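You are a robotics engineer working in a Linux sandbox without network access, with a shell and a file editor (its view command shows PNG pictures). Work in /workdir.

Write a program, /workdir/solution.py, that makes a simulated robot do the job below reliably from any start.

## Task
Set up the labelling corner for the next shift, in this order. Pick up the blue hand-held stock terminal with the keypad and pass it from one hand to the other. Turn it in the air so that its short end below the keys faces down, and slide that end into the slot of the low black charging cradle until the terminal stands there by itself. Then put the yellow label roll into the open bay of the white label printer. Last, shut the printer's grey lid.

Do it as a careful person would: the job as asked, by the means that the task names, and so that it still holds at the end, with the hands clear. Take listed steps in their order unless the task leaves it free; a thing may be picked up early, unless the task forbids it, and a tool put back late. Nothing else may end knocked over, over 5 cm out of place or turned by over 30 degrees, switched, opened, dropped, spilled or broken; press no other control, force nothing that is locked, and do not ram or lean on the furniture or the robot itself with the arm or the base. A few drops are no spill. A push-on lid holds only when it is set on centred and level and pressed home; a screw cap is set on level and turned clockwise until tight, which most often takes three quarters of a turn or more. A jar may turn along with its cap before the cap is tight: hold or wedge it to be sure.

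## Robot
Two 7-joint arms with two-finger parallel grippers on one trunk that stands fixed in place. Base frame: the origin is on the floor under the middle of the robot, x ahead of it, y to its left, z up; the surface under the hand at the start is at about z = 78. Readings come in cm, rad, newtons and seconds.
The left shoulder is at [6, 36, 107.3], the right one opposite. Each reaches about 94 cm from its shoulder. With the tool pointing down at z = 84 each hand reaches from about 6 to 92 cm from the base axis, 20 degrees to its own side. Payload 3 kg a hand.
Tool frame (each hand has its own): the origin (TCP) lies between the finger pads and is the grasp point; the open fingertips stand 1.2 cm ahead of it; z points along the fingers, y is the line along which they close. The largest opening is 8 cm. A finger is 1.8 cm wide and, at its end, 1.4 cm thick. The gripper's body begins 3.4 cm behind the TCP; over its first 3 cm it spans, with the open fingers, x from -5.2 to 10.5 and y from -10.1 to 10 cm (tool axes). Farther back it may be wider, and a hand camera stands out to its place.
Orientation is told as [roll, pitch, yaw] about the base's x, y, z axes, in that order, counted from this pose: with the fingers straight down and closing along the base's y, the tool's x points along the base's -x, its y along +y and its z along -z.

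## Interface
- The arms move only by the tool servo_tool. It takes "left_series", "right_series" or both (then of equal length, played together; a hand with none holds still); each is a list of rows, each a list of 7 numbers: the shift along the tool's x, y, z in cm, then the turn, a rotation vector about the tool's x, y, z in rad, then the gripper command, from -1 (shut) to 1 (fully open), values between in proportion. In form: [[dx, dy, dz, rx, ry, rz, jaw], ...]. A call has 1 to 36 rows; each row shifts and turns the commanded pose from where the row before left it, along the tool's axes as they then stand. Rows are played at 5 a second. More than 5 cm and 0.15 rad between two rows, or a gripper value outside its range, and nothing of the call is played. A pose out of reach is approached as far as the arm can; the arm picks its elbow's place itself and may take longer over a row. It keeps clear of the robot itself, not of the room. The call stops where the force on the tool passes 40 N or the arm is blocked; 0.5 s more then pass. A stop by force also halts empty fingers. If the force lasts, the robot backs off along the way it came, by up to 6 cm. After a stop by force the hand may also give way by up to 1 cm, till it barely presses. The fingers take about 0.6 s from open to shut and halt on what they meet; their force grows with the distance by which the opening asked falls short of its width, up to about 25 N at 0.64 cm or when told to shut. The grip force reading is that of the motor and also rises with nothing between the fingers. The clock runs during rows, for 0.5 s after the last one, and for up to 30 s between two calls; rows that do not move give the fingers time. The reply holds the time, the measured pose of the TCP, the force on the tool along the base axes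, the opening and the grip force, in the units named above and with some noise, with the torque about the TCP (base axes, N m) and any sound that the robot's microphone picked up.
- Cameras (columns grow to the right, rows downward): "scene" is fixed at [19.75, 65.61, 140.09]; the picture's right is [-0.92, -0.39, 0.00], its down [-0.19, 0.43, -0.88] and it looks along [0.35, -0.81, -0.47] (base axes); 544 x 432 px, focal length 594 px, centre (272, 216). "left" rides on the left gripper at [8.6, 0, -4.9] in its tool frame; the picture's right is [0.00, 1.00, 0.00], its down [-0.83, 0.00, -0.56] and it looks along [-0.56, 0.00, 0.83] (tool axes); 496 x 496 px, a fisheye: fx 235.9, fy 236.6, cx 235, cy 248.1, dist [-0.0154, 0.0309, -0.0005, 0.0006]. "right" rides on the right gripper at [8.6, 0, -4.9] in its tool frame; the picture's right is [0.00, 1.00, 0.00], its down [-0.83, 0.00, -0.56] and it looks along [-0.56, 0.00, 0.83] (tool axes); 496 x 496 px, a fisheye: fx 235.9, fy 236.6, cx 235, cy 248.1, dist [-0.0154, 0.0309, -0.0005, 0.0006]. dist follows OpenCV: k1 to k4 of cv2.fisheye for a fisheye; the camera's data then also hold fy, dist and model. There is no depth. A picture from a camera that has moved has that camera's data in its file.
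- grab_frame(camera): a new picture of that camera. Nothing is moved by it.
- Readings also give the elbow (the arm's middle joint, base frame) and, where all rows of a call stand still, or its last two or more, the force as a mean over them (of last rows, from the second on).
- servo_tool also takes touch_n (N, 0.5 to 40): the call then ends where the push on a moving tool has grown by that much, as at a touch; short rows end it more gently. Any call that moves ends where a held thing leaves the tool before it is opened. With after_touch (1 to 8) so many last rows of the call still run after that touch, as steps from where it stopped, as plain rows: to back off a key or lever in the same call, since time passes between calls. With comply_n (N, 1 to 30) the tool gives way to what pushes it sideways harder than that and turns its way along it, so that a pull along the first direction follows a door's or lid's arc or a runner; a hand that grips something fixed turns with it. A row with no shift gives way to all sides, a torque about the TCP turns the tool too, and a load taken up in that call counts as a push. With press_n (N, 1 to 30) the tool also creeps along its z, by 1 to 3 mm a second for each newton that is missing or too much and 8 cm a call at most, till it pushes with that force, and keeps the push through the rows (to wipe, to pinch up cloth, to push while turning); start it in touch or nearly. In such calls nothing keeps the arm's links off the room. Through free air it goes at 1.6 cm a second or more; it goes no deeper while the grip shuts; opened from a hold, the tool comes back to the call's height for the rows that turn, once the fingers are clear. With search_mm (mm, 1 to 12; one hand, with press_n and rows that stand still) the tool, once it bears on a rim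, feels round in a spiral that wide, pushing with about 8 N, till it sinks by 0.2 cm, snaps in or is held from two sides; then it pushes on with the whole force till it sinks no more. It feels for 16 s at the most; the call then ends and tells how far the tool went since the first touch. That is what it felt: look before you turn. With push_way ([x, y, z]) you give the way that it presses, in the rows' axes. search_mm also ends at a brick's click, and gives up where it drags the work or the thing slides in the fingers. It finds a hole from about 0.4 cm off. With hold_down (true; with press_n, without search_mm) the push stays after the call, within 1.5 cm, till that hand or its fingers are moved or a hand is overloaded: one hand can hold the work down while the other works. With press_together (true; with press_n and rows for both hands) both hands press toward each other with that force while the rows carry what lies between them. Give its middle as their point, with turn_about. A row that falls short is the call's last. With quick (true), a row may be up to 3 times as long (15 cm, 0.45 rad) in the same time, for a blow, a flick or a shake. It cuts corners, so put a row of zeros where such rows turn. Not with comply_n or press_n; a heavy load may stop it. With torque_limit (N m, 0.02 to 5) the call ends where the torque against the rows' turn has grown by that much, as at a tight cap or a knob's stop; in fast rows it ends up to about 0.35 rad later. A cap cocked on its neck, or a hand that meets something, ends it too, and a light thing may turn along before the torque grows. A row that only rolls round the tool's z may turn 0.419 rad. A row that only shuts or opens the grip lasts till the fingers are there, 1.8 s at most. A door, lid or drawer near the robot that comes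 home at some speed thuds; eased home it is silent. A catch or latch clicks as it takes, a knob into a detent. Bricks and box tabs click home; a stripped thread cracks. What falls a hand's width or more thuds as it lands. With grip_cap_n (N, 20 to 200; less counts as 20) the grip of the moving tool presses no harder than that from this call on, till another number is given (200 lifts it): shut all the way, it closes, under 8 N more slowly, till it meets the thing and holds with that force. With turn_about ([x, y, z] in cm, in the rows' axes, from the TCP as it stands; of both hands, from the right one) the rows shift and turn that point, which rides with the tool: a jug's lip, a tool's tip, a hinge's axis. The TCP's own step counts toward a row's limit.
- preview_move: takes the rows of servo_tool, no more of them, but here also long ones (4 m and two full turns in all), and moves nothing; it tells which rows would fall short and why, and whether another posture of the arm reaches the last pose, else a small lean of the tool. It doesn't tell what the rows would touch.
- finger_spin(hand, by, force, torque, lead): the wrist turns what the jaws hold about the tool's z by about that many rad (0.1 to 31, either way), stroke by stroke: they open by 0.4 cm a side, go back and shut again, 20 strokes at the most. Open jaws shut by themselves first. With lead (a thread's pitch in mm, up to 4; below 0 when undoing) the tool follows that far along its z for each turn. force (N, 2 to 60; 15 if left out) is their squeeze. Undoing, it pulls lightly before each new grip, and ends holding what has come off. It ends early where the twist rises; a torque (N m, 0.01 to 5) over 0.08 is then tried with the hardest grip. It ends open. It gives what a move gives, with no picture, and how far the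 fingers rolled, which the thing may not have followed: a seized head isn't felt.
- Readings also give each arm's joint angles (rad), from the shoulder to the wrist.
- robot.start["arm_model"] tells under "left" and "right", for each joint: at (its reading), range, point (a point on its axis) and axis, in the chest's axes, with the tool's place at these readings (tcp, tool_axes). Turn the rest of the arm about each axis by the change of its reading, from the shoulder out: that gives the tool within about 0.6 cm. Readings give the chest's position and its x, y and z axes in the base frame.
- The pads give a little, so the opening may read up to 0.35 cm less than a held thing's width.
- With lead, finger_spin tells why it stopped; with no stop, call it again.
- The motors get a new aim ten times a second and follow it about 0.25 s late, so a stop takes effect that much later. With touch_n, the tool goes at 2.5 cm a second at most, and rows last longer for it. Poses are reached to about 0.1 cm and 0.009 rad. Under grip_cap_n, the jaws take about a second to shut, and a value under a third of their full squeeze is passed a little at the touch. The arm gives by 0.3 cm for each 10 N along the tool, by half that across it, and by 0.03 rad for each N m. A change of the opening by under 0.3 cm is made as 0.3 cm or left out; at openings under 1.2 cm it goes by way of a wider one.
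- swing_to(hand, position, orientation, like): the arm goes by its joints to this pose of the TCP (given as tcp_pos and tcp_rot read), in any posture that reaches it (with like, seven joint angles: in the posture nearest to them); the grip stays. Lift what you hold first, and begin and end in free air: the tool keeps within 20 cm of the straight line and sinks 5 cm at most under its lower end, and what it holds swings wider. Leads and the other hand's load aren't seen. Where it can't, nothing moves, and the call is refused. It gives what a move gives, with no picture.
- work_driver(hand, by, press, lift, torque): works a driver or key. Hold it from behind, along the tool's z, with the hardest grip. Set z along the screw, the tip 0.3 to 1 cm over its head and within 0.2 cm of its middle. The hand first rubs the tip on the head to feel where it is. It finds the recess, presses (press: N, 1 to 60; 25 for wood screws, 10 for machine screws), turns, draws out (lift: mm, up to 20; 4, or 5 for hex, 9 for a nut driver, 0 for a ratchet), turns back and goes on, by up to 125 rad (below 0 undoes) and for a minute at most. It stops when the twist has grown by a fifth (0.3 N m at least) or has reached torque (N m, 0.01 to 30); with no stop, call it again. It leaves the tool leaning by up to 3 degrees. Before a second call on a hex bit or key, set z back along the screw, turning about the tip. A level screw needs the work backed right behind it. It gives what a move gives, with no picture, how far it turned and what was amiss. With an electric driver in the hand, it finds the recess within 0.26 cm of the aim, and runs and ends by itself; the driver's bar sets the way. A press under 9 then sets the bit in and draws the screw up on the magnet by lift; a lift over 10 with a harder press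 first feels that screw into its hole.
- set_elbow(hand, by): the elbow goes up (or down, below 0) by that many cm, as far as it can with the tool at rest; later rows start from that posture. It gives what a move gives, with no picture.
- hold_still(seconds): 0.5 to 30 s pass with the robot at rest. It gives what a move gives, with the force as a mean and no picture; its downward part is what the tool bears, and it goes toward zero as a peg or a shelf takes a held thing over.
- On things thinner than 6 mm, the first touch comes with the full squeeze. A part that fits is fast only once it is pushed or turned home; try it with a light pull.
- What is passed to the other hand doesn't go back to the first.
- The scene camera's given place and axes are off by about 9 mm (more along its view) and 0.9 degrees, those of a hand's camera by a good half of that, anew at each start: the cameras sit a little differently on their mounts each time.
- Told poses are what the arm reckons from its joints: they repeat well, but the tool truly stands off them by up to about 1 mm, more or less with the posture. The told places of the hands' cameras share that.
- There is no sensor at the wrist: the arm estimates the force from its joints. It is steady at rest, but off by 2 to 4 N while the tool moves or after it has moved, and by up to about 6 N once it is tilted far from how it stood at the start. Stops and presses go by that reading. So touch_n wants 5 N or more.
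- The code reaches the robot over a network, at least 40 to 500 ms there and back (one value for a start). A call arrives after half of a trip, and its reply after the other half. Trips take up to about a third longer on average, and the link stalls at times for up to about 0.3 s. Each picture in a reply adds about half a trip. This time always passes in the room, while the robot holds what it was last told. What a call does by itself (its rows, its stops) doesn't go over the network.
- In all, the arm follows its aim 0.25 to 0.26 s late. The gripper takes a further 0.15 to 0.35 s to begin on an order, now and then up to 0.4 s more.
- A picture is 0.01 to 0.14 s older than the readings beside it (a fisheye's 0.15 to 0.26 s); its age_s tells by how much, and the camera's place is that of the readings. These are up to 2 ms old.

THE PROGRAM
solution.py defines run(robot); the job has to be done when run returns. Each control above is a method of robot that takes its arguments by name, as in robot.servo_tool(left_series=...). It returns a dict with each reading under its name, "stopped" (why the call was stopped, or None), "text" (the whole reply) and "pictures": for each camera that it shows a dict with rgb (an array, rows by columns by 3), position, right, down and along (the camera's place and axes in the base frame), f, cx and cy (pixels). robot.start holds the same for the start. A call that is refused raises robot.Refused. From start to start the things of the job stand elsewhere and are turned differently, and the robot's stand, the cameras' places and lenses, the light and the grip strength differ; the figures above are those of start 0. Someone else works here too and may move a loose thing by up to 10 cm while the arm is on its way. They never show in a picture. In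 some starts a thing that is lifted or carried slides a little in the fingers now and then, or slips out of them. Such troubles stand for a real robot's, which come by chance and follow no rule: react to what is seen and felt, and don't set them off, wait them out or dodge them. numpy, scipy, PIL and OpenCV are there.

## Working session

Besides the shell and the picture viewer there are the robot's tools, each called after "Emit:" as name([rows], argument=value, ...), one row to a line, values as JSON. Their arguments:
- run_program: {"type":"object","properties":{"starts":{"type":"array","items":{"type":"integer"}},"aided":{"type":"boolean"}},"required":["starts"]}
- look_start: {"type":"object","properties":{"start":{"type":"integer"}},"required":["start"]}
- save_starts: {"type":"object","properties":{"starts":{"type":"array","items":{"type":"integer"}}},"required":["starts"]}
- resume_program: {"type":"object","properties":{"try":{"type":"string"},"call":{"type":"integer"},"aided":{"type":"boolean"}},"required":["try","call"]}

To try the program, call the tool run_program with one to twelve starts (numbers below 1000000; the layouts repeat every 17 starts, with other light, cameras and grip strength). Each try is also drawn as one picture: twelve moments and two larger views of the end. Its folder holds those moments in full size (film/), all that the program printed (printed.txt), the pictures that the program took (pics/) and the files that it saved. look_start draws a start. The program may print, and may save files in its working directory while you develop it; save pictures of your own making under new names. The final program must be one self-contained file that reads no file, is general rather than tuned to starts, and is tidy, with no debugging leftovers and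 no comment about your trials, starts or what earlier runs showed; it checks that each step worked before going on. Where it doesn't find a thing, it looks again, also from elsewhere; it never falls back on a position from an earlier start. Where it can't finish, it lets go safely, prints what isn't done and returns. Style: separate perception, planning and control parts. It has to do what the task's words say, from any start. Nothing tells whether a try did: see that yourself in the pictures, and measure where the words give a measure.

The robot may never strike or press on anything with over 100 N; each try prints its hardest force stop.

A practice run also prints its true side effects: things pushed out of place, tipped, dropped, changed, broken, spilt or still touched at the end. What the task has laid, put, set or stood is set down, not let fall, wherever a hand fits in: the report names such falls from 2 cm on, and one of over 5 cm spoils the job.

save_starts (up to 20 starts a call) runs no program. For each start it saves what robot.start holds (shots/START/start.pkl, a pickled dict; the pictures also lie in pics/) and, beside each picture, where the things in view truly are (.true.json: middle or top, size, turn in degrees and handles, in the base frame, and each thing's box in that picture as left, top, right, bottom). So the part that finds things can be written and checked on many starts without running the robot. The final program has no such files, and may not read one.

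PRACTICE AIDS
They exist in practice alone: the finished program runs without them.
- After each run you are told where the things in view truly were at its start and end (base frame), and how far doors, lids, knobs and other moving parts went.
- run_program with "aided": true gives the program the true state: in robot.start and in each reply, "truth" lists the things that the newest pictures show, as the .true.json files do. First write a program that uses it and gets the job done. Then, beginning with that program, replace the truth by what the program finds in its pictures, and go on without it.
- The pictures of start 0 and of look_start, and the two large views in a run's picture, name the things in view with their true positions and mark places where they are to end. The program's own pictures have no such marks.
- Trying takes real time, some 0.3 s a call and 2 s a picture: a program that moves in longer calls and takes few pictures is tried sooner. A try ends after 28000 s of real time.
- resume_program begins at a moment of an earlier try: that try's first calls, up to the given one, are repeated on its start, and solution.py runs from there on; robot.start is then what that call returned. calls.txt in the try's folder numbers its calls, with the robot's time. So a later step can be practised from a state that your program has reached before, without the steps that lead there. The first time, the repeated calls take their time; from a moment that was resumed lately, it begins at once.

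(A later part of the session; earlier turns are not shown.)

View /workdir/runs/034_start155/film.png

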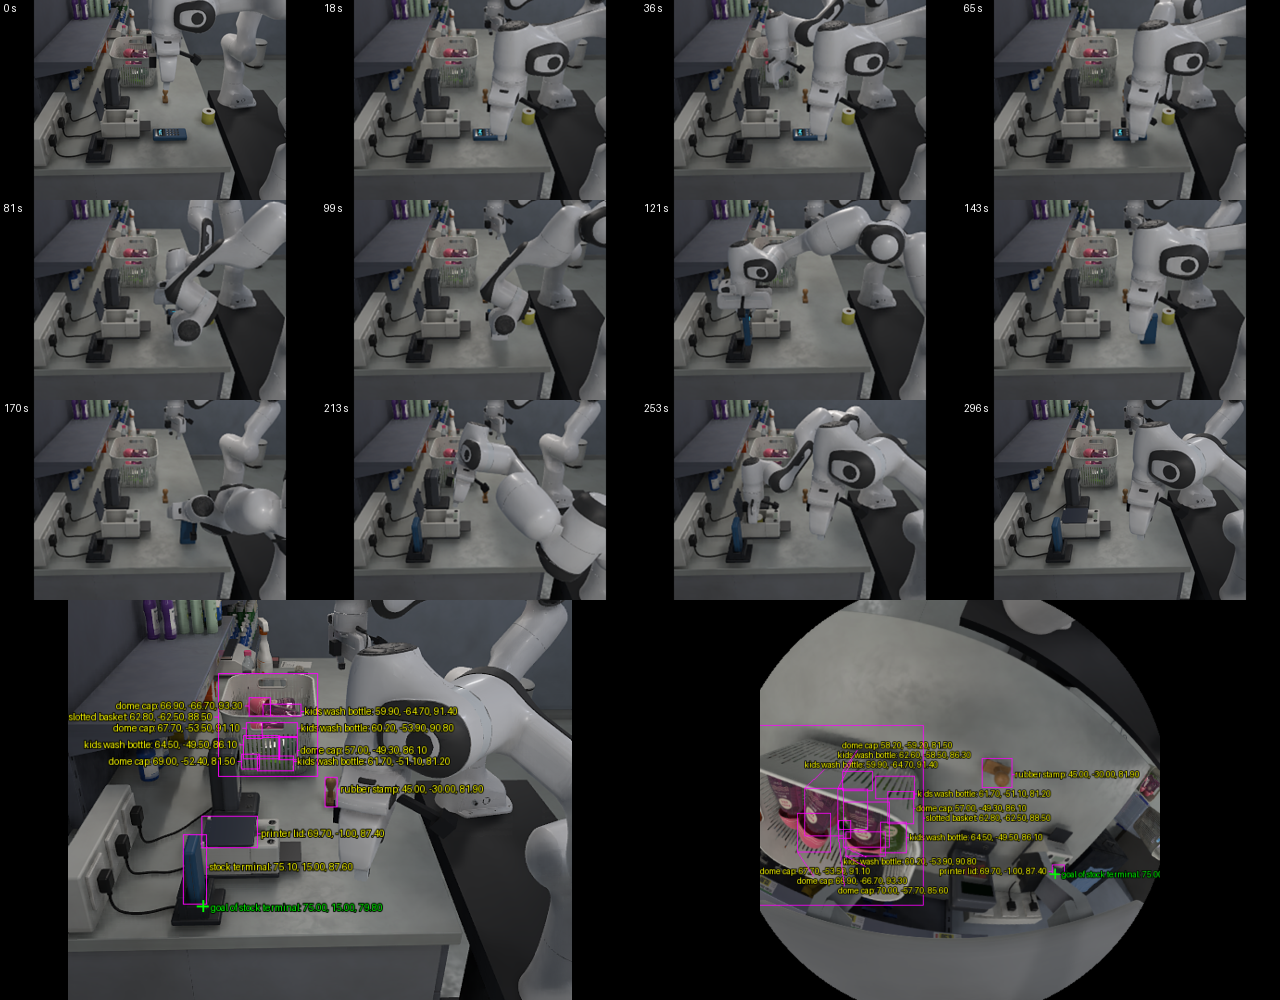

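Emit:
run_program(starts=[2000,2001,2002,2003,2004,2005,2006,2007,2008])

```text
start 2000: the program ran to its end; ended at 200 s after 132 calls; force stops 0; side effects: none; picture: runs/035_start2000/film.png
truly, at the start (base frame, cm): stock terminal middle [44.8, 3.0, 79.2], turned -90.0 degrees; charging cradle well top [75.0, 15.0, 79.8], turned -90.0 degrees; label roll middle [32.1, 5.0, 81.1], turned 91.0 degrees; printer roll bay top [69.7, -1.0, 79.4], turned -90.0 degrees; printer lid middle [76.3, -1.0, 92.9], turned to 100.0 degrees (shut 0.0, open 100.0); print key middle [60.2, -5.0, 87.0], slid to -0.0 (shut 0.0, open 0.2); price checker middle [71.0, -25.0, 88.0], turned -90.0 degrees; printer power key middle [60.2, 3.0, 87.0], slid to -0.0 (shut 0.0, open 0.2); price checker power key middle [67.2, -22.2, 81.2], slid to -0.0 (shut 0.0, open 0.2); rubber stamp middle [45.0, -30.0, 81.9], turned -90.0 degrees; price checker clear key middle [67.2, -27.8, 81.2], slid to -0.0 (shut 0.0, open 0.2); charging cradle middle [75.0, 15.0, 81.8], turned -90.0 degrees; label printer middle [64.5, -1.0, 82.9], turned -90.0 degrees
truly, at the end (base frame, cm): stock terminal middle [75.0, 15.0, 87.6], turned -90.0 degrees; charging cradle well top [75.0, 15.0, 79.8], turned -90.0 degrees; label roll middle [69.4, -0.9, 82.5], turned 91.0 degrees; printer lid middle [69.7, -1.0, 87.4], turned to -0.0 degrees (shut 0.0, open 100.0); kids wash bottle middle [60.2, -53.9, 90.8], turned -87.0 degrees; dome cap middle [57.0, -49.3, 86.1], turned 88.0 degrees; rubber stamp middle [45.0, -30.0, 81.9], turned -90.0 degrees; kids wash bottle middle [59.9, -64.7, 91.4], turned -100.0 degrees; dome cap middle [67.7, -53.5, 91.1], turned -87.0 degrees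; kids wash bottle middle [62.6, -58.5, 86.3], turned -84.0 degrees; kids wash bottle middle [64.5, -49.5, 86.1], turned 88.0 degrees; kids wash bottle middle [61.7, -51.1, 81.2], turned -100.0 degrees; dome cap middle [58.2, -59.2, 81.5], turned -102.0 degrees; slotted basket middle [62.8, -62.5, 88.5], turned -90.0 degrees; dome cap middle [66.9, -66.7, 93.3], turned -100.0 degrees; dome cap middle [70.0, -57.7, 85.6], turned -84.0 degrees
truly, parts that move: printer lid turns from 0 (shut) to 100 (open) degrees: 100 at the start, -0 to 100 on the way, -0 at the end; print key slides from 0 (shut) to 2 (open) mm: -0 at the start, -0 to -0 on the way, -0 at the end; printer power key slides from 0 (shut) to 2 (open) mm: -0 at the start, -0 to -0 on the way, -0 at the end; price checker power key slides from 0 (shut) to 2 (open) mm: -0 at the start, -0 to -0 on the way, -0 at the end; price checker clear key slides from 0 (shut) to 2 (open) mm: -0 at the start, -0 to -0 on the way, -0 at the end; terminal one key slides from 0 (shut) to 2 (open) mm: -0 at the start, -0 to -0 on the way, -0 at the end; terminal four key slides from 0 (shut) to 2 (open) mm: -0 at the start, -0 to -0 on the way, -0 at the end; terminal seven key slides from 0 (shut) to 2 (open) mm: -0 at the start, -0 to -0 on the way, -0 at the end
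Done: the terminal stands in its cradle, the roll is in the printer and the lid is shut.

start 2001: the program ran to its end; ended at 252 s after 130 calls; force stops 0; side effects: none; picture: runs/035_start2001/film.png
truly, at the start (base frame, cm): stock terminal middle [44.7, 3.0, 79.2], turned -90.0 degrees; charging cradle well top [75.0, 15.0, 79.8], turned -90.0 degrees; label roll middle [23.9, -22.0, 81.1], turned -97.0 degrees; printer roll bay top [69.8, -1.0, 79.4], turned -90.0 degrees; printer lid middle [76.3, -1.0, 92.9], turned to 100.0 degrees (shut 0.0, open 100.0); print key middle [60.2, -5.0, 87.0], slid to -0.0 (shut 0.0, open 0.2); rubber stamp middle [45.0, -30.0, 81.9], turned -90.0 degrees; printer power key middle [60.2, 3.0, 87.0], slid to -0.0 (shut 0.0, open 0.2); price checker middle [71.0, -25.0, 88.0], turned -90.0 degrees; price checker power key middle [67.2, -22.2, 81.2], slid to -0.0 (shut 0.0, open 0.2); price checker clear key middle [67.2, -27.8, 81.2], slid to -0.0 (shut 0.0, open 0.2); terminal three key middle [45.6, 1.2, 80.4], slid to -0.0 (shut 0.0, open 0.2); terminal six key middle [44.1, 1.2, 80.4], slid to -0.0 (shut 0.0, open 0.2); terminal nine key middle [42.6, 1.2, 80.4], slid to -0.0 (shut 0.0, open 0.2); terminal one key middle [45.6, 4.8, 80.4], slid to -0.0 (shut 0.0, open 0.2); dome cap middle [57.0, -49.3, 86.1], turned 88.0 degrees
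truly, at the end (base frame, cm): stock terminal middle [75.0, 14.9, 87.6], turned -90.0 degrees; label roll middle [70.7, -1.4, 82.5], turned -123.0 degrees; printer lid middle [69.7, -1.1, 87.4], turned to -0.0 degrees (shut 0.0, open 100.0); kids wash bottle middle [60.2, -53.9, 90.8], turned -87.0 degrees; dome cap middle [57.0, -49.3, 86.1], turned 88.0 degrees; rubber stamp middle [45.0, -30.0, 81.9], turned -90.0 degrees; kids wash bottle middle [60.0, -64.7, 91.4], turned -100.0 degrees; dome cap middle [67.7, -53.5, 91.1], turned -87.0 degrees; kids wash bottle middle [62.6, -58.5, 86.3], turned -84.0 degrees; kids wash bottle middle [64.5, -49.5, 86.1], turned 88.0 degrees; kids wash bottle middle [61.7, -51.1, 81.2], turned -100.0 degrees; dome cap middle [58.2, -59.1, 81.5], turned -102.0 degrees; slotted basket middle [62.8, -62.5, 88.5], turned -90.0 degrees; dome cap middle [66.9, -66.6, 93.3], turned -100.0 degrees; dome cap middle [70.0, -57.7, 85.6], turned -84.0 degrees; dome cap middle [66.8, -66.0, 86.9], turned 105.0 degrees
truly, parts that move: printer lid turns from 0 (shut) to 100 (open) degrees: 100 at the start, -0 to 100 on the way, -0 at the end; print key slides from 0 (shut) to 2 (open) mm: -0 at the start, -0 to -0 on the way, -0 at the end; printer power key slides from 0 (shut) to 2 (open) mm: -0 at the start, -0 to -0 on the way, -0 at the end; price checker power key slides from 0 (shut) to 2 (open) mm: -0 at the start, -0 to -0 on the way, -0 at the end; price checker clear key slides from 0 (shut) to 2 (open) mm: -0 at the start, -0 to -0 on the way, -0 at the end; terminal three key slides from 0 (shut) to 2 (open) mm: -0 at the start, -0 to -0 on the way, -0 at the end; terminal six key slides from 0 (shut) to 2 (open) mm: -0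 at the start, -0 to -0 on the way, -0 at the end; terminal nine key slides from 0 (shut) to 2 (open) mm: -0 at the start, -0 to -0 on the way, -0 at the end
Done: the terminal stands in its cradle, the roll is in the printer and the lid is shut.

start 2002: the program ran to its end; ended at 269 s after 133 calls; force stops 0; side effects: none; picture: runs/035_start2002/film.png
truly, at the start (base frame, cm): stock terminal middle [49.8, 8.0, 79.2], turned -90.0 degrees; charging cradle well top [80.0, 20.0, 79.8], turned -90.0 degrees; label roll middle [63.0, -26.3, 81.1], turned 20.0 degrees; printer roll bay top [74.8, 4.0, 79.4], turned -90.0 degrees; printer lid middle [81.3, 4.0, 92.9], turned to 100.0 degrees (shut 0.0, open 100.0); kids wash bottle middle [65.2, -48.9, 90.8], turned -87.0 degrees; dome cap middle [72.7, -48.5, 91.1], turned -87.0 degrees; dome cap middle [62.0, -44.3, 86.1], turned 88.0 degrees; kids wash bottle middle [69.5, -44.5, 86.1], turned 88.0 degrees; price checker middle [76.0, -20.0, 88.0], turned -90.0 degrees; printer power key middle [65.2, 8.0, 87.0], slid to -0.0 (shut 0.0, open 0.2); terminal four key middle [49.1, 9.8, 80.4], slid to -0.0 (shut 0.0, open 0.2); price checker clear key middle [72.2, -22.8, 81.2], slid to -0.0 (shut 0.0, open 0.2); terminal one key middle [50.6, 9.8, 80.4], slid to -0.0 (shut 0.0, open 0.2); terminal seven key middle [47.6, 9.8, 80.4], slid to -0.0 (shut 0.0, open 0.2); terminal clear key middle [46.1, 9.8, 80.4], slid to -0.0 (shut 0.0, open 0.2)
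truly, at the end (base frame, cm): stock terminal middle [80.0, 19.8, 87.5], turned -90.0 degrees; label roll middle [75.5, 3.9, 82.5], turned -141.0 degrees; printer lid middle [74.7, 4.0, 87.4], turned to -0.0 degrees (shut 0.0, open 100.0); kids wash bottle middle [65.2, -48.9, 90.8], turned -87.0 degrees; dome cap middle [62.0, -44.3, 86.1], turned 88.0 degrees; kids wash bottle middle [64.9, -59.7, 91.4], turned -100.0 degrees; rubber stamp middle [50.0, -25.0, 81.9], turned -90.0 degrees; kids wash bottle middle [67.6, -53.5, 86.3], turned -84.0 degrees; dome cap middle [72.7, -48.5, 91.1], turned -87.0 degrees; kids wash bottle middle [66.7, -46.1, 81.2], turned -100.0 degrees; dome cap middle [63.2, -54.2, 81.5], turned -102.0 degrees; kids wash bottle middle [69.5, -44.5, 86.1], turned 88.0 degrees; slotted basket middle [67.8, -57.5, 88.5], turned -90.0 degrees; dome cap middle [71.9, -61.7, 93.3], turned -100.0 degrees; kids wash bottle middle [66.3, -70.4, 89.3], turned -83.0 degrees; kids wash bottle middle [65.5, -63.9, 81.1], turned -99.0 degrees
truly, parts that move: printer lid turns from 0 (shut) to 100 (open) degrees: 100 at the start, -0 to 100 on the way, -0 at the end; printer power key slides from 0 (shut) to 2 (open) mm: -0 at the start, -0 to -0 on the way, -0 at the end; terminal four key slides from 0 (shut) to 2 (open) mm: -0 at the start, -0 to -0 on the way, -0 at the end; price checker clear key slides from 0 (shut) to 2 (open) mm: -0 at the start, -0 to -0 on the way, -0 at the end; terminal one key slides from 0 (shut) to 2 (open) mm: -0 at the start, -0 to -0 on the way, -0 at the end; terminal seven key slides from 0 (shut) to 2 (open) mm: -0 at the start, -0 to -0 on the way, -0 at the end; terminal clear key slides from 0 (shut) to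 2 (open) mm: -0 at the start, -0 to -0 on the way, -0 at the end; terminal five key slides from 0 (shut) to 2 (open) mm: -0 at the start, -0 to -0 on the way, -0 at the end
Done: the terminal stands in its cradle, the roll is in the printer and the lid is shut.

start 2003: the program ran to its end; ended at 242 s after 136 calls; force stops 0; side effects: none; picture: runs/035_start2003/film.png
truly, at the start (base frame, cm): stock terminal middle [44.7, 3.0, 79.2], turned -90.0 degrees; charging cradle well top [75.0, 15.0, 79.8], turned -90.0 degrees; label roll middle [59.0, -29.0, 81.1], turned -48.0 degrees; printer roll bay top [69.8, -1.0, 79.4], turned -90.0 degrees; printer lid middle [76.3, -1.0, 92.9], turned to 100.0 degrees (shut 0.0, open 100.0); rubber stamp middle [45.0, -30.0, 81.9], turned -90.0 degrees; printer power key middle [60.2, 3.0, 87.0], slid to -0.0 (shut 0.0, open 0.2); price checker middle [71.0, -25.0, 88.0], turned -90.0 degrees; print key middle [60.2, -5.0, 87.0], slid to -0.0 (shut 0.0, open 0.2); dome cap middle [57.0, -49.3, 86.1], turned 88.0 degrees; kids wash bottle middle [60.2, -53.9, 90.8], turned -87.0 degrees; charging cradle middle [75.0, 15.0, 81.8], turned -90.0 degrees; price checker clear key middle [67.2, -27.8, 81.2], slid to -0.0 (shut 0.0, open 0.2); price checker power key middle [67.2, -22.2, 81.2], slid to -0.0 (shut 0.0, open 0.2); dome cap middle [67.7, -53.5, 91.1], turned -87.0 degrees; kids wash bottle middle [64.5, -49.5, 86.1], turned 88.0 degrees
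truly, at the end (base frame, cm): stock terminal middle [75.2, 14.8, 87.6], turned -90.0 degrees; label roll middle [69.2, -0.9, 82.5], turned -63.0 degrees; printer lid middle [69.7, -1.0, 87.4], turned to -0.0 degrees (shut 0.0, open 100.0); kids wash bottle middle [60.2, -53.9, 90.8], turned -87.0 degrees; dome cap middle [57.0, -49.3, 86.1], turned 88.0 degrees; rubber stamp middle [45.0, -30.0, 81.9], turned -90.0 degrees; kids wash bottle middle [60.0, -64.7, 91.4], turned -100.0 degrees; dome cap middle [67.7, -53.5, 91.1], turned -87.0 degrees; kids wash bottle middle [62.6, -58.5, 86.3], turned -84.0 degrees; kids wash bottle middle [64.5, -49.5, 86.1], turned 88.0 degrees; kids wash bottle middle [61.7, -51.1, 81.2], turned -100.0 degrees; dome cap middle [58.2, -59.1, 81.5], turned -102.0 degrees; slotted basket middle [62.8, -62.5, 88.5], turned -90.0 degrees; dome cap middle [66.9, -66.6, 93.3], turned -100.0 degrees; dome cap middle [70.0, -57.7, 85.6], turned -84.0 degrees; dome cap middle [66.8, -66.0, 86.9], turned 105.0 degrees
truly, parts that move: printer lid turns from 0 (shut) to 100 (open) degrees: 100 at the start, -0 to 100 on the way, -0 at the end; printer power key slides from 0 (shut) to 2 (open) mm: -0 at the start, -0 to -0 on the way, -0 at the end; print key slides from 0 (shut) to 2 (open) mm: -0 at the start, -0 to -0 on the way, -0 at the end; price checker clear key slides from 0 (shut) to 2 (open) mm: -0 at the start, -0 to -0 on the way, -0 at the end; price checker power key slides from 0 (shut) to 2 (open) mm: -0 at the start, -0 to -0 on the way, -0 at the end; terminal one key slides from 0 (shut) to 2 (open) mm: -0 at the start, -0 to -0 on the way, -0 at the end; terminal four key slides from 0 (shut) to 2 (open) mm: -0 at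 the start, -0 to -0 on the way, -0 at the end; terminal seven key slides from 0 (shut) to 2 (open) mm: -0 at the start, -0 to -0 on the way, -0 at the end
Done: the terminal stands in its cradle, the roll is in the printer and the lid is shut.

start 2004: the program ran to its end; ended at 346 s after 195 calls; force stops 0; side effects: none; picture: runs/035_start2004/film.png
truly, at the start (base frame, cm): stock terminal middle [49.7, 8.0, 79.2], turned -90.0 degrees; charging cradle well top [80.0, 20.0, 79.8], turned -90.0 degrees; label roll middle [64.2, -19.0, 81.1], turned -66.0 degrees; printer roll bay top [74.8, 4.0, 79.4], turned -90.0 degrees; printer lid middle [81.3, 4.0, 92.9], turned to 100.0 degrees (shut 0.0, open 100.0); rubber stamp middle [50.0, -25.0, 81.9], turned -90.0 degrees; printer power key middle [65.2, 8.0, 87.0], slid to -0.0 (shut 0.0, open 0.2); dome cap middle [62.0, -44.3, 86.1], turned 88.0 degrees; kids wash bottle middle [65.2, -48.9, 90.8], turned -87.0 degrees; print key middle [65.2, 0.0, 87.0], slid to -0.0 (shut 0.0, open 0.2); price checker middle [76.0, -20.0, 88.0], turned -90.0 degrees; price checker clear key middle [72.2, -22.8, 81.2], slid to -0.0 (shut 0.0, open 0.2); price checker power key middle [72.2, -17.2, 81.2], slid to -0.0 (shut 0.0, open 0.2); charging cradle middle [80.0, 20.0, 81.8], turned -90.0 degrees; kids wash bottle middle [69.5, -44.5, 86.1], turned 88.0 degrees; dome cap middle [72.7, -48.5, 91.1], turned -87.0 degrees
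truly, at the end (base frame, cm): stock terminal middle [80.1, 20.0, 87.6], turned -89.0 degrees; charging cradle well top [80.0, 20.0, 79.8], turned -90.0 degrees; label roll middle [74.5, 3.9, 82.5], turned -45.0 degrees; printer lid middle [74.7, 4.0, 87.4], turned to -0.0 degrees (shut 0.0, open 100.0); kids wash bottle middle [65.2, -48.9, 90.8], turned -87.0 degrees; dome cap middle [62.0, -44.3, 86.1], turned 88.0 degrees; kids wash bottle middle [65.0, -59.7, 91.4], turned -100.0 degrees; rubber stamp middle [50.0, -25.0, 81.9], turned -90.0 degrees; kids wash bottle middle [67.6, -53.5, 86.3], turned -84.0 degrees; dome cap middle [72.7, -48.5, 91.1], turned -87.0 degrees; dome cap middle [63.2, -54.1, 81.5], turned -102.0 degrees; kids wash bottle middle [66.7, -46.1, 81.2], turned -100.0 degrees; slotted basket middle [67.8, -57.5, 88.5], turned -90.0 degrees; kids wash bottle middle [69.5, -44.5, 86.1], turned 88.0 degrees; dome cap middle [71.9, -61.6, 93.3], turned -100.0 degrees; kids wash bottle middle [66.3, -70.3, 89.3], turned -83.0 degrees
truly, parts that move: printer lid turns from 0 (shut) to 100 (open) degrees: 100 at the start, -0 to 100 on the way, -0 at the end; printer power key slides from 0 (shut) to 2 (open) mm: -0 at the start, -0 to -0 on the way, -0 at the end; print key slides from 0 (shut) to 2 (open) mm: -0 at the start, -0 to -0 on the way, -0 at the end; price checker clear key slides from 0 (shut) to 2 (open) mm: -0 at the start, -0 to -0 on the way, -0 at the end; price checker power key slides from 0 (shut) to 2 (open) mm: -0 at the start, -0 to -0 on the way, -0 at the end; terminal one key slides from 0 (shut) to 2 (open) mm: -0 at the start, -0 to -0 on the way, -0 at the end; terminal four key slides from 0 (shut) to 2 (open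) mm: -0 at the start, -0 to -0 on the way, -0 at the end; terminal seven key slides from 0 (shut) to 2 (open) mm: -0 at the start, -0 to -0 on the way, -0 at the end
Setback: the terminal slipped out of the left hand; trying again.
This grip on the terminal won't do; laying it down to take it anew.
Setback: the terminal slipped out of the left hand; trying again.
Done: the terminal stands in its cradle, the roll is in the printer and the lid is shut.

start 2005: the program ran to its end; ended at 216 s after 129 calls; force stops 0; side effects: none; picture: runs/035_start2005/film.png
truly, at the start (base frame, cm): stock terminal middle [44.7, 3.0, 79.2], turned -90.0 degrees; charging cradle well top [75.0, 15.0, 79.8], turned -90.0 degrees; label roll middle [52.9, -23.3, 81.1], turned -72.0 degrees; printer roll bay top [69.8, -1.0, 79.4], turned -90.0 degrees; printer lid middle [76.3, -1.0, 92.9], turned to 100.0 degrees (shut 0.0, open 100.0); printer power key middle [60.2, 3.0, 87.0], slid to -0.0 (shut 0.0, open 0.2); terminal one key middle [45.6, 4.8, 80.4], slid to -0.0 (shut 0.0, open 0.2); terminal four key middle [44.1, 4.8, 80.4], slid to -0.0 (shut 0.0, open 0.2); terminal seven key middle [42.6, 4.8, 80.4], slid to -0.0 (shut 0.0, open 0.2); terminal clear key middle [41.1, 4.8, 80.4], slid to -0.0 (shut 0.0, open 0.2); terminal two key middle [45.6, 3.0, 80.4], slid to -0.0 (shut 0.0, open 0.2); terminal five key middle [44.1, 3.0, 80.4], slid to -0.0 (shut 0.0, open 0.2); terminal eight key middle [42.6, 3.0, 80.4], slid to -0.0 (shut 0.0, open 0.2); terminal zero key middle [41.1, 3.0, 80.4], slid to -0.0 (shut 0.0, open 0.2); terminal three key middle [45.6, 1.2, 80.4], slid to -0.0 (shut 0.0, open 0.2); print key middle [60.2, -5.0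, 87.0], slid to -0.0 (shut 0.0, open 0.2)
truly, at the end (base frame, cm): stock terminal middle [75.0, 14.9, 87.6], turned -90.0 degrees; label roll middle [69.4, -1.0, 82.5], turned -64.0 degrees; printer lid middle [69.7, -1.0, 87.4], turned to -0.0 degrees (shut 0.0, open 100.0); kids wash bottle middle [60.2, -53.9, 90.8], turned -87.0 degrees; dome cap middle [57.0, -49.3, 86.1], turned 88.0 degrees; rubber stamp middle [45.0, -30.0, 81.9], turned -90.0 degrees; kids wash bottle middle [60.0, -64.7, 91.4], turned -100.0 degrees; dome cap middle [67.7, -53.5, 91.1], turned -87.0 degrees; kids wash bottle middle [62.6, -58.5, 86.3], turned -84.0 degrees; kids wash bottle middle [64.5, -49.5, 86.1], turned 88.0 degrees; kids wash bottle middle [61.7, -51.1, 81.2], turned -100.0 degrees; dome cap middle [58.2, -59.1, 81.5], turned -102.0 degrees; slotted basket middle [62.8, -62.5, 88.5], turned -90.0 degrees; dome cap middle [66.9, -66.6, 93.3], turned -100.0 degrees; kids wash bottle middle [59.6, -67.9, 86.1], turned 104.0 degrees; dome cap middle [70.0, -57.7, 85.6], turned -84.0 degrees
truly, parts that move: printer lid turns from 0 (shut) to 100 (open) degrees: 100 at the start, -0 to 100 on the way, -0 at the end; printer power key slides from 0 (shut) to 2 (open) mm: -0 at the start, -0 to -0 on the way, -0 at the end; terminal one key slides from 0 (shut) to 2 (open) mm: -0 at the start, -0 to -0 on the way, -0 at the end; terminal four key slides from 0 (shut) to 2 (open) mm: -0 at the start, -0 to -0 on the way, -0 at the end; terminal seven key slides from 0 (shut) to 2 (open) mm: -0 at the start, -0 to -0 on the way, -0 at the end; terminal clear key slides from 0 (shut) to 2 (open) mm: -0 at the start, -0 to -0 on the way, -0 at the end; terminal two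 key slides from 0 (shut) to 2 (open) mm: -0 at the start, -0 to -0 on the way, -0 at the end; terminal five key slides from 0 (shut) to 2 (open) mm: -0 at the start, -0 to -0 on the way, -0 at the end
Done: the terminal stands in its cradle, the roll is in the printer and the lid is shut.

start 2006: the program ran to its end; ended at 212 s after 131 calls; force stops 0; side effects: none; picture: runs/035_start2006/film.png
truly, at the start (base frame, cm): stock terminal middle [44.8, 3.0, 79.2], turned -90.0 degrees; charging cradle well top [75.0, 15.0, 79.8], turned -90.0 degrees; label roll middle [49.5, -20.5, 81.1], turned -28.0 degrees; printer roll bay top [69.7, -1.0, 79.4], turned -90.0 degrees; printer lid middle [76.3, -1.0, 92.9], turned to 100.0 degrees (shut 0.0, open 100.0); print key middle [60.2, -5.0, 87.0], slid to -0.0 (shut 0.0, open 0.2); price checker middle [71.0, -25.0, 88.0], turned -90.0 degrees; rubber stamp middle [45.0, -30.0, 81.9], turned -90.0 degrees; printer power key middle [60.2, 3.0, 87.0], slid to -0.0 (shut 0.0, open 0.2); price checker power key middle [67.2, -22.2, 81.2], slid to -0.0 (shut 0.0, open 0.2); price checker clear key middle [67.2, -27.8, 81.2], slid to -0.0 (shut 0.0, open 0.2); dome cap middle [57.0, -49.3, 86.1], turned 88.0 degrees; kids wash bottle middle [60.2, -53.9, 90.8], turned -87.0 degrees; terminal one key middle [45.6, 4.8, 80.4], slid to -0.0 (shut 0.0, open 0.2); terminal four key middle [44.1, 4.8, 80.4], slid to -0.0 (shut 0.0, open 0.2); terminal seven key middle [42.6, 4.8, 80.4], slid to -0.0 (shut 0.0, open 0.2)
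truly, at the end (base frame, cm): stock terminal middle [75.0, 15.0, 87.6], turned -90.0 degrees; label roll middle [69.3, -1.0, 82.5], turned -44.0 degrees; printer lid middle [69.7, -1.0, 87.4], turned to -0.0 degrees (shut 0.0, open 100.0); kids wash bottle middle [60.2, -53.9, 90.8], turned -87.0 degrees; dome cap middle [57.0, -49.3, 86.1], turned 88.0 degrees; rubber stamp middle [45.0, -30.0, 81.9], turned -90.0 degrees; kids wash bottle middle [59.9, -64.7, 91.4], turned -100.0 degrees; dome cap middle [67.7, -53.5, 91.1], turned -87.0 degrees; kids wash bottle middle [62.6, -58.5, 86.3], turned -84.0 degrees; kids wash bottle middle [64.5, -49.5, 86.1], turned 88.0 degrees; kids wash bottle middle [61.7, -51.1, 81.2], turned -100.0 degrees; dome cap middle [58.2, -59.2, 81.5], turned -102.0 degrees; slotted basket middle [62.8, -62.5, 88.5], turned -90.0 degrees; dome cap middle [66.9, -66.7, 93.3], turned -100.0 degrees; dome cap middle [70.0, -57.7, 85.6], turned -84.0 degrees; dome cap middle [66.8, -66.1, 86.9], turned 104.0 degrees
truly, parts that move: printer lid turns from 0 (shut) to 100 (open) degrees: 100 at the start, -0 to 100 on the way, -0 at the end; print key slides from 0 (shut) to 2 (open) mm: -0 at the start, -0 to -0 on the way, -0 at the end; printer power key slides from 0 (shut) to 2 (open) mm: -0 at the start, -0 to -0 on the way, -0 at the end; price checker power key slides from 0 (shut) to 2 (open) mm: -0 at the start, -0 to -0 on the way, -0 at the end; price checker clear key slides from 0 (shut) to 2 (open) mm: -0 at the start, -0 to -0 on the way, -0 at the end; terminal one key slides from 0 (shut) to 2 (open) mm: -0 at the start, -0 to -0 on the way, -0 at the end; terminal four key slides from 0 (shut) to 2 (open) mm: -0 at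 the start, -0 to -0 on the way, -0 at the end; terminal seven key slides from 0 (shut) to 2 (open) mm: -0 at the start, -0 to -0 on the way, -0 at the end
Done: the terminal stands in its cradle, the roll is in the printer and the lid is shut.

start 2007: the program ran to its end; ended at 204 s after 130 calls; force stops 1, the hardest at 40 N; side effects: none; picture: runs/035_start2007/film.png
truly, at the start (base frame, cm): stock terminal middle [44.8, 3.0, 79.2], turned -90.0 degrees; charging cradle well top [75.0, 15.0, 79.8], turned -90.0 degrees; label roll middle [37.1, -33.0, 81.1], turned -88.0 degrees; printer roll bay top [69.7, -1.0, 79.4], turned -90.0 degrees; printer lid middle [76.3, -1.0, 92.9], turned to 100.0 degrees (shut 0.0, open 100.0); rubber stamp middle [45.0, -30.0, 81.9], turned -90.0 degrees; print key middle [60.2, -5.0, 87.0], slid to -0.0 (shut 0.0, open 0.2); price checker middle [71.0, -25.0, 88.0], turned -90.0 degrees; printer power key middle [60.2, 3.0, 87.0], slid to -0.0 (shut 0.0, open 0.2); dome cap middle [57.0, -49.3, 86.1], turned 88.0 degrees; price checker clear key middle [67.2, -27.8, 81.2], slid to -0.0 (shut 0.0, open 0.2); price checker power key middle [67.2, -22.2, 81.2], slid to -0.0 (shut 0.0, open 0.2); kids wash bottle middle [60.2, -53.9, 90.8], turned -87.0 degrees; kids wash bottle middle [64.5, -49.5, 86.1], turned 88.0 degrees; dome cap middle [67.7, -53.5, 91.1], turned -87.0 degrees; terminal three key middle [45.6, 1.2, 80.4], slid to -0.0 (shut 0.0, open 0.2)
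truly, at the end (base frame, cm): stock terminal middle [75.1, 14.9, 87.5], turned -90.0 degrees; label roll middle [69.3, -1.0, 82.5], turned -88.0 degrees; printer lid middle [69.7, -1.0, 87.4], turned to -0.0 degrees (shut 0.0, open 100.0); kids wash bottle middle [60.2, -53.9, 90.8], turned -87.0 degrees; dome cap middle [57.0, -49.3, 86.1], turned 88.0 degrees; rubber stamp middle [45.0, -30.0, 81.9], turned -90.0 degrees; kids wash bottle middle [59.9, -64.7, 91.4], turned -100.0 degrees; dome cap middle [67.7, -53.5, 91.1], turned -87.0 degrees; kids wash bottle middle [62.6, -58.5, 86.3], turned -84.0 degrees; kids wash bottle middle [64.5, -49.5, 86.1], turned 88.0 degrees; kids wash bottle middle [61.7, -51.1, 81.2], turned -100.0 degrees; dome cap middle [58.2, -59.2, 81.5], turned -102.0 degrees; slotted basket middle [62.8, -62.5, 88.5], turned -90.0 degrees; dome cap middle [66.9, -66.7, 93.3], turned -100.0 degrees; dome cap middle [70.0, -57.7, 85.6], turned -84.0 degrees; dome cap middle [66.8, -66.1, 86.9], turned 104.0 degrees
truly, parts that move: printer lid turns from 0 (shut) to 100 (open) degrees: 100 at the start, -0 to 100 on the way, -0 at the end; print key slides from 0 (shut) to 2 (open) mm: -0 at the start, -0 to -0 on the way, -0 at the end; printer power key slides from 0 (shut) to 2 (open) mm: -0 at the start, -0 to -0 on the way, -0 at the end; price checker clear key slides from 0 (shut) to 2 (open) mm: -0 at the start, -0 to -0 on the way, -0 at the end; price checker power key slides from 0 (shut) to 2 (open) mm: -0 at the start, -0 to -0 on the way, -0 at the end; terminal three key slides from 0 (shut) to 2 (open) mm: -0 at the start, -0 to -0 on the way, -0 at the end; terminal one key slides from 0 (shut) to 2 (open) mm: -0 at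 the start, -0 to -0 on the way, -0 at the end; terminal four key slides from 0 (shut) to 2 (open) mm: -0 at the start, -0 to -0 on the way, -0 at the end
Done: the terminal stands in its cradle, the roll is in the printer and the lid is shut.

start 2008: the program ran to its end; ended at 230 s after 157 calls; force stops 0; side effects: none; picture: runs/035_start2008/film.png
truly, at the start (base frame, cm): stock terminal middle [44.8, 3.0, 79.2], turned -90.0 degrees; charging cradle well top [75.0, 15.0, 79.8], turned -90.0 degrees; label roll middle [24.7, -9.0, 81.1], turned -15.0 degrees; printer roll bay top [69.7, -1.0, 79.4], turned -90.0 degrees; printer lid middle [76.3, -1.0, 92.9], turned to 100.0 degrees (shut 0.0, open 100.0); print key middle [60.2, -5.0, 87.0], slid to -0.0 (shut 0.0, open 0.2); price checker middle [71.0, -25.0, 88.0], turned -90.0 degrees; rubber stamp middle [45.0, -30.0, 81.9], turned -90.0 degrees; price checker power key middle [67.2, -22.2, 81.2], slid to -0.0 (shut 0.0, open 0.2); printer power key middle [60.2, 3.0, 87.0], slid to -0.0 (shut 0.0, open 0.2); price checker clear key middle [67.2, -27.8, 81.2], slid to -0.0 (shut 0.0, open 0.2); label printer middle [64.5, -1.0, 82.9], turned -90.0 degrees; terminal three key middle [45.6, 1.2, 80.4], slid to -0.0 (shut 0.0, open 0.2); terminal six key middle [44.1, 1.2, 80.4], slid to -0.0 (shut 0.0, open 0.2); terminal nine key middle [42.6, 1.2, 80.4], slid to -0.0 (shut 0.0, open 0.2); dome cap middle [57.0, -49.3, 86.1], turned 88.0 degrees
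truly, at the end (base frame, cm): stock terminal middle [75.1, 14.8, 87.6], turned -91.0 degrees; label roll middle [70.1, -0.8, 82.5], turned 6.0 degrees; printer lid middle [69.7, -1.0, 87.4], turned to -0.0 degrees (shut 0.0, open 100.0); kids wash bottle middle [60.2, -53.9, 90.8], turned -87.0 degrees; dome cap middle [57.0, -49.3, 86.1], turned 88.0 degrees; rubber stamp middle [45.0, -30.0, 81.9], turned -90.0 degrees; kids wash bottle middle [59.9, -64.7, 91.4], turned -100.0 degrees; dome cap middle [67.7, -53.5, 91.1], turned -87.0 degrees; kids wash bottle middle [62.6, -58.5, 86.3], turned -84.0 degrees; kids wash bottle middle [64.5, -49.5, 86.1], turned 88.0 degrees; kids wash bottle middle [61.7, -51.1, 81.2], turned -100.0 degrees; dome cap middle [58.2, -59.2, 81.5], turned -102.0 degrees; slotted basket middle [62.8, -62.5, 88.5], turned -90.0 degrees; dome cap middle [66.9, -66.7, 93.3], turned -100.0 degrees; kids wash bottle middle [59.6, -68.0, 86.1], turned 104.0 degrees; dome cap middle [70.0, -57.7, 85.6], turned -84.0 degrees
truly, parts that move: printer lid turns from 0 (shut) to 100 (open) degrees: 100 at the start, -0 to 100 on the way, -0 at the end; print key slides from 0 (shut) to 2 (open) mm: -0 at the start, -0 to -0 on the way, -0 at the end; price checker power key slides from 0 (shut) to 2 (open) mm: -0 at the start, -0 to -0 on the way, -0 at the end; printer power key slides from 0 (shut) to 2 (open) mm: -0 at the start, -0 to -0 on the way, -0 at the end; price checker clear key slides from 0 (shut) to 2 (open) mm: -0 at the start, -0 to -0 on the way, -0 at the end; terminal three key slides from 0 (shut) to 2 (open) mm: -0 at the start, -0 to -0 on the way, -0 at the end; terminal six key slides from 0 (shut) to 2 (open) mm: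 -0 at the start, -0 to -0 on the way, -0 at the end; terminal nine key slides from 0 (shut) to 2 (open) mm: -0 at the start, -0 to -0 on the way, -0 at the end
Setback: the terminal slipped out of the right hand; trying again.
Done: the terminal stands in its cradle, the roll is in the printer and the lid is shut.
```

```bash
cd /workdir && ls && md5sum solution.py && wc -l solution.py && ls -d */035_* 2>/dev/null | head -20
```

```text
build.sh
dev
pics
runs
shots
solution.py
src
start0
summ.py
5fbedd4e2022df03fdd73d5e3b9774a5  solution.py
1932 solution.py
runs/035_start2000
runs/035_start2001
runs/035_start2002
runs/035_start2003
runs/035_start2004
runs/035_start2005
runs/035_start2006
runs/035_start2007
runs/035_start2008
```

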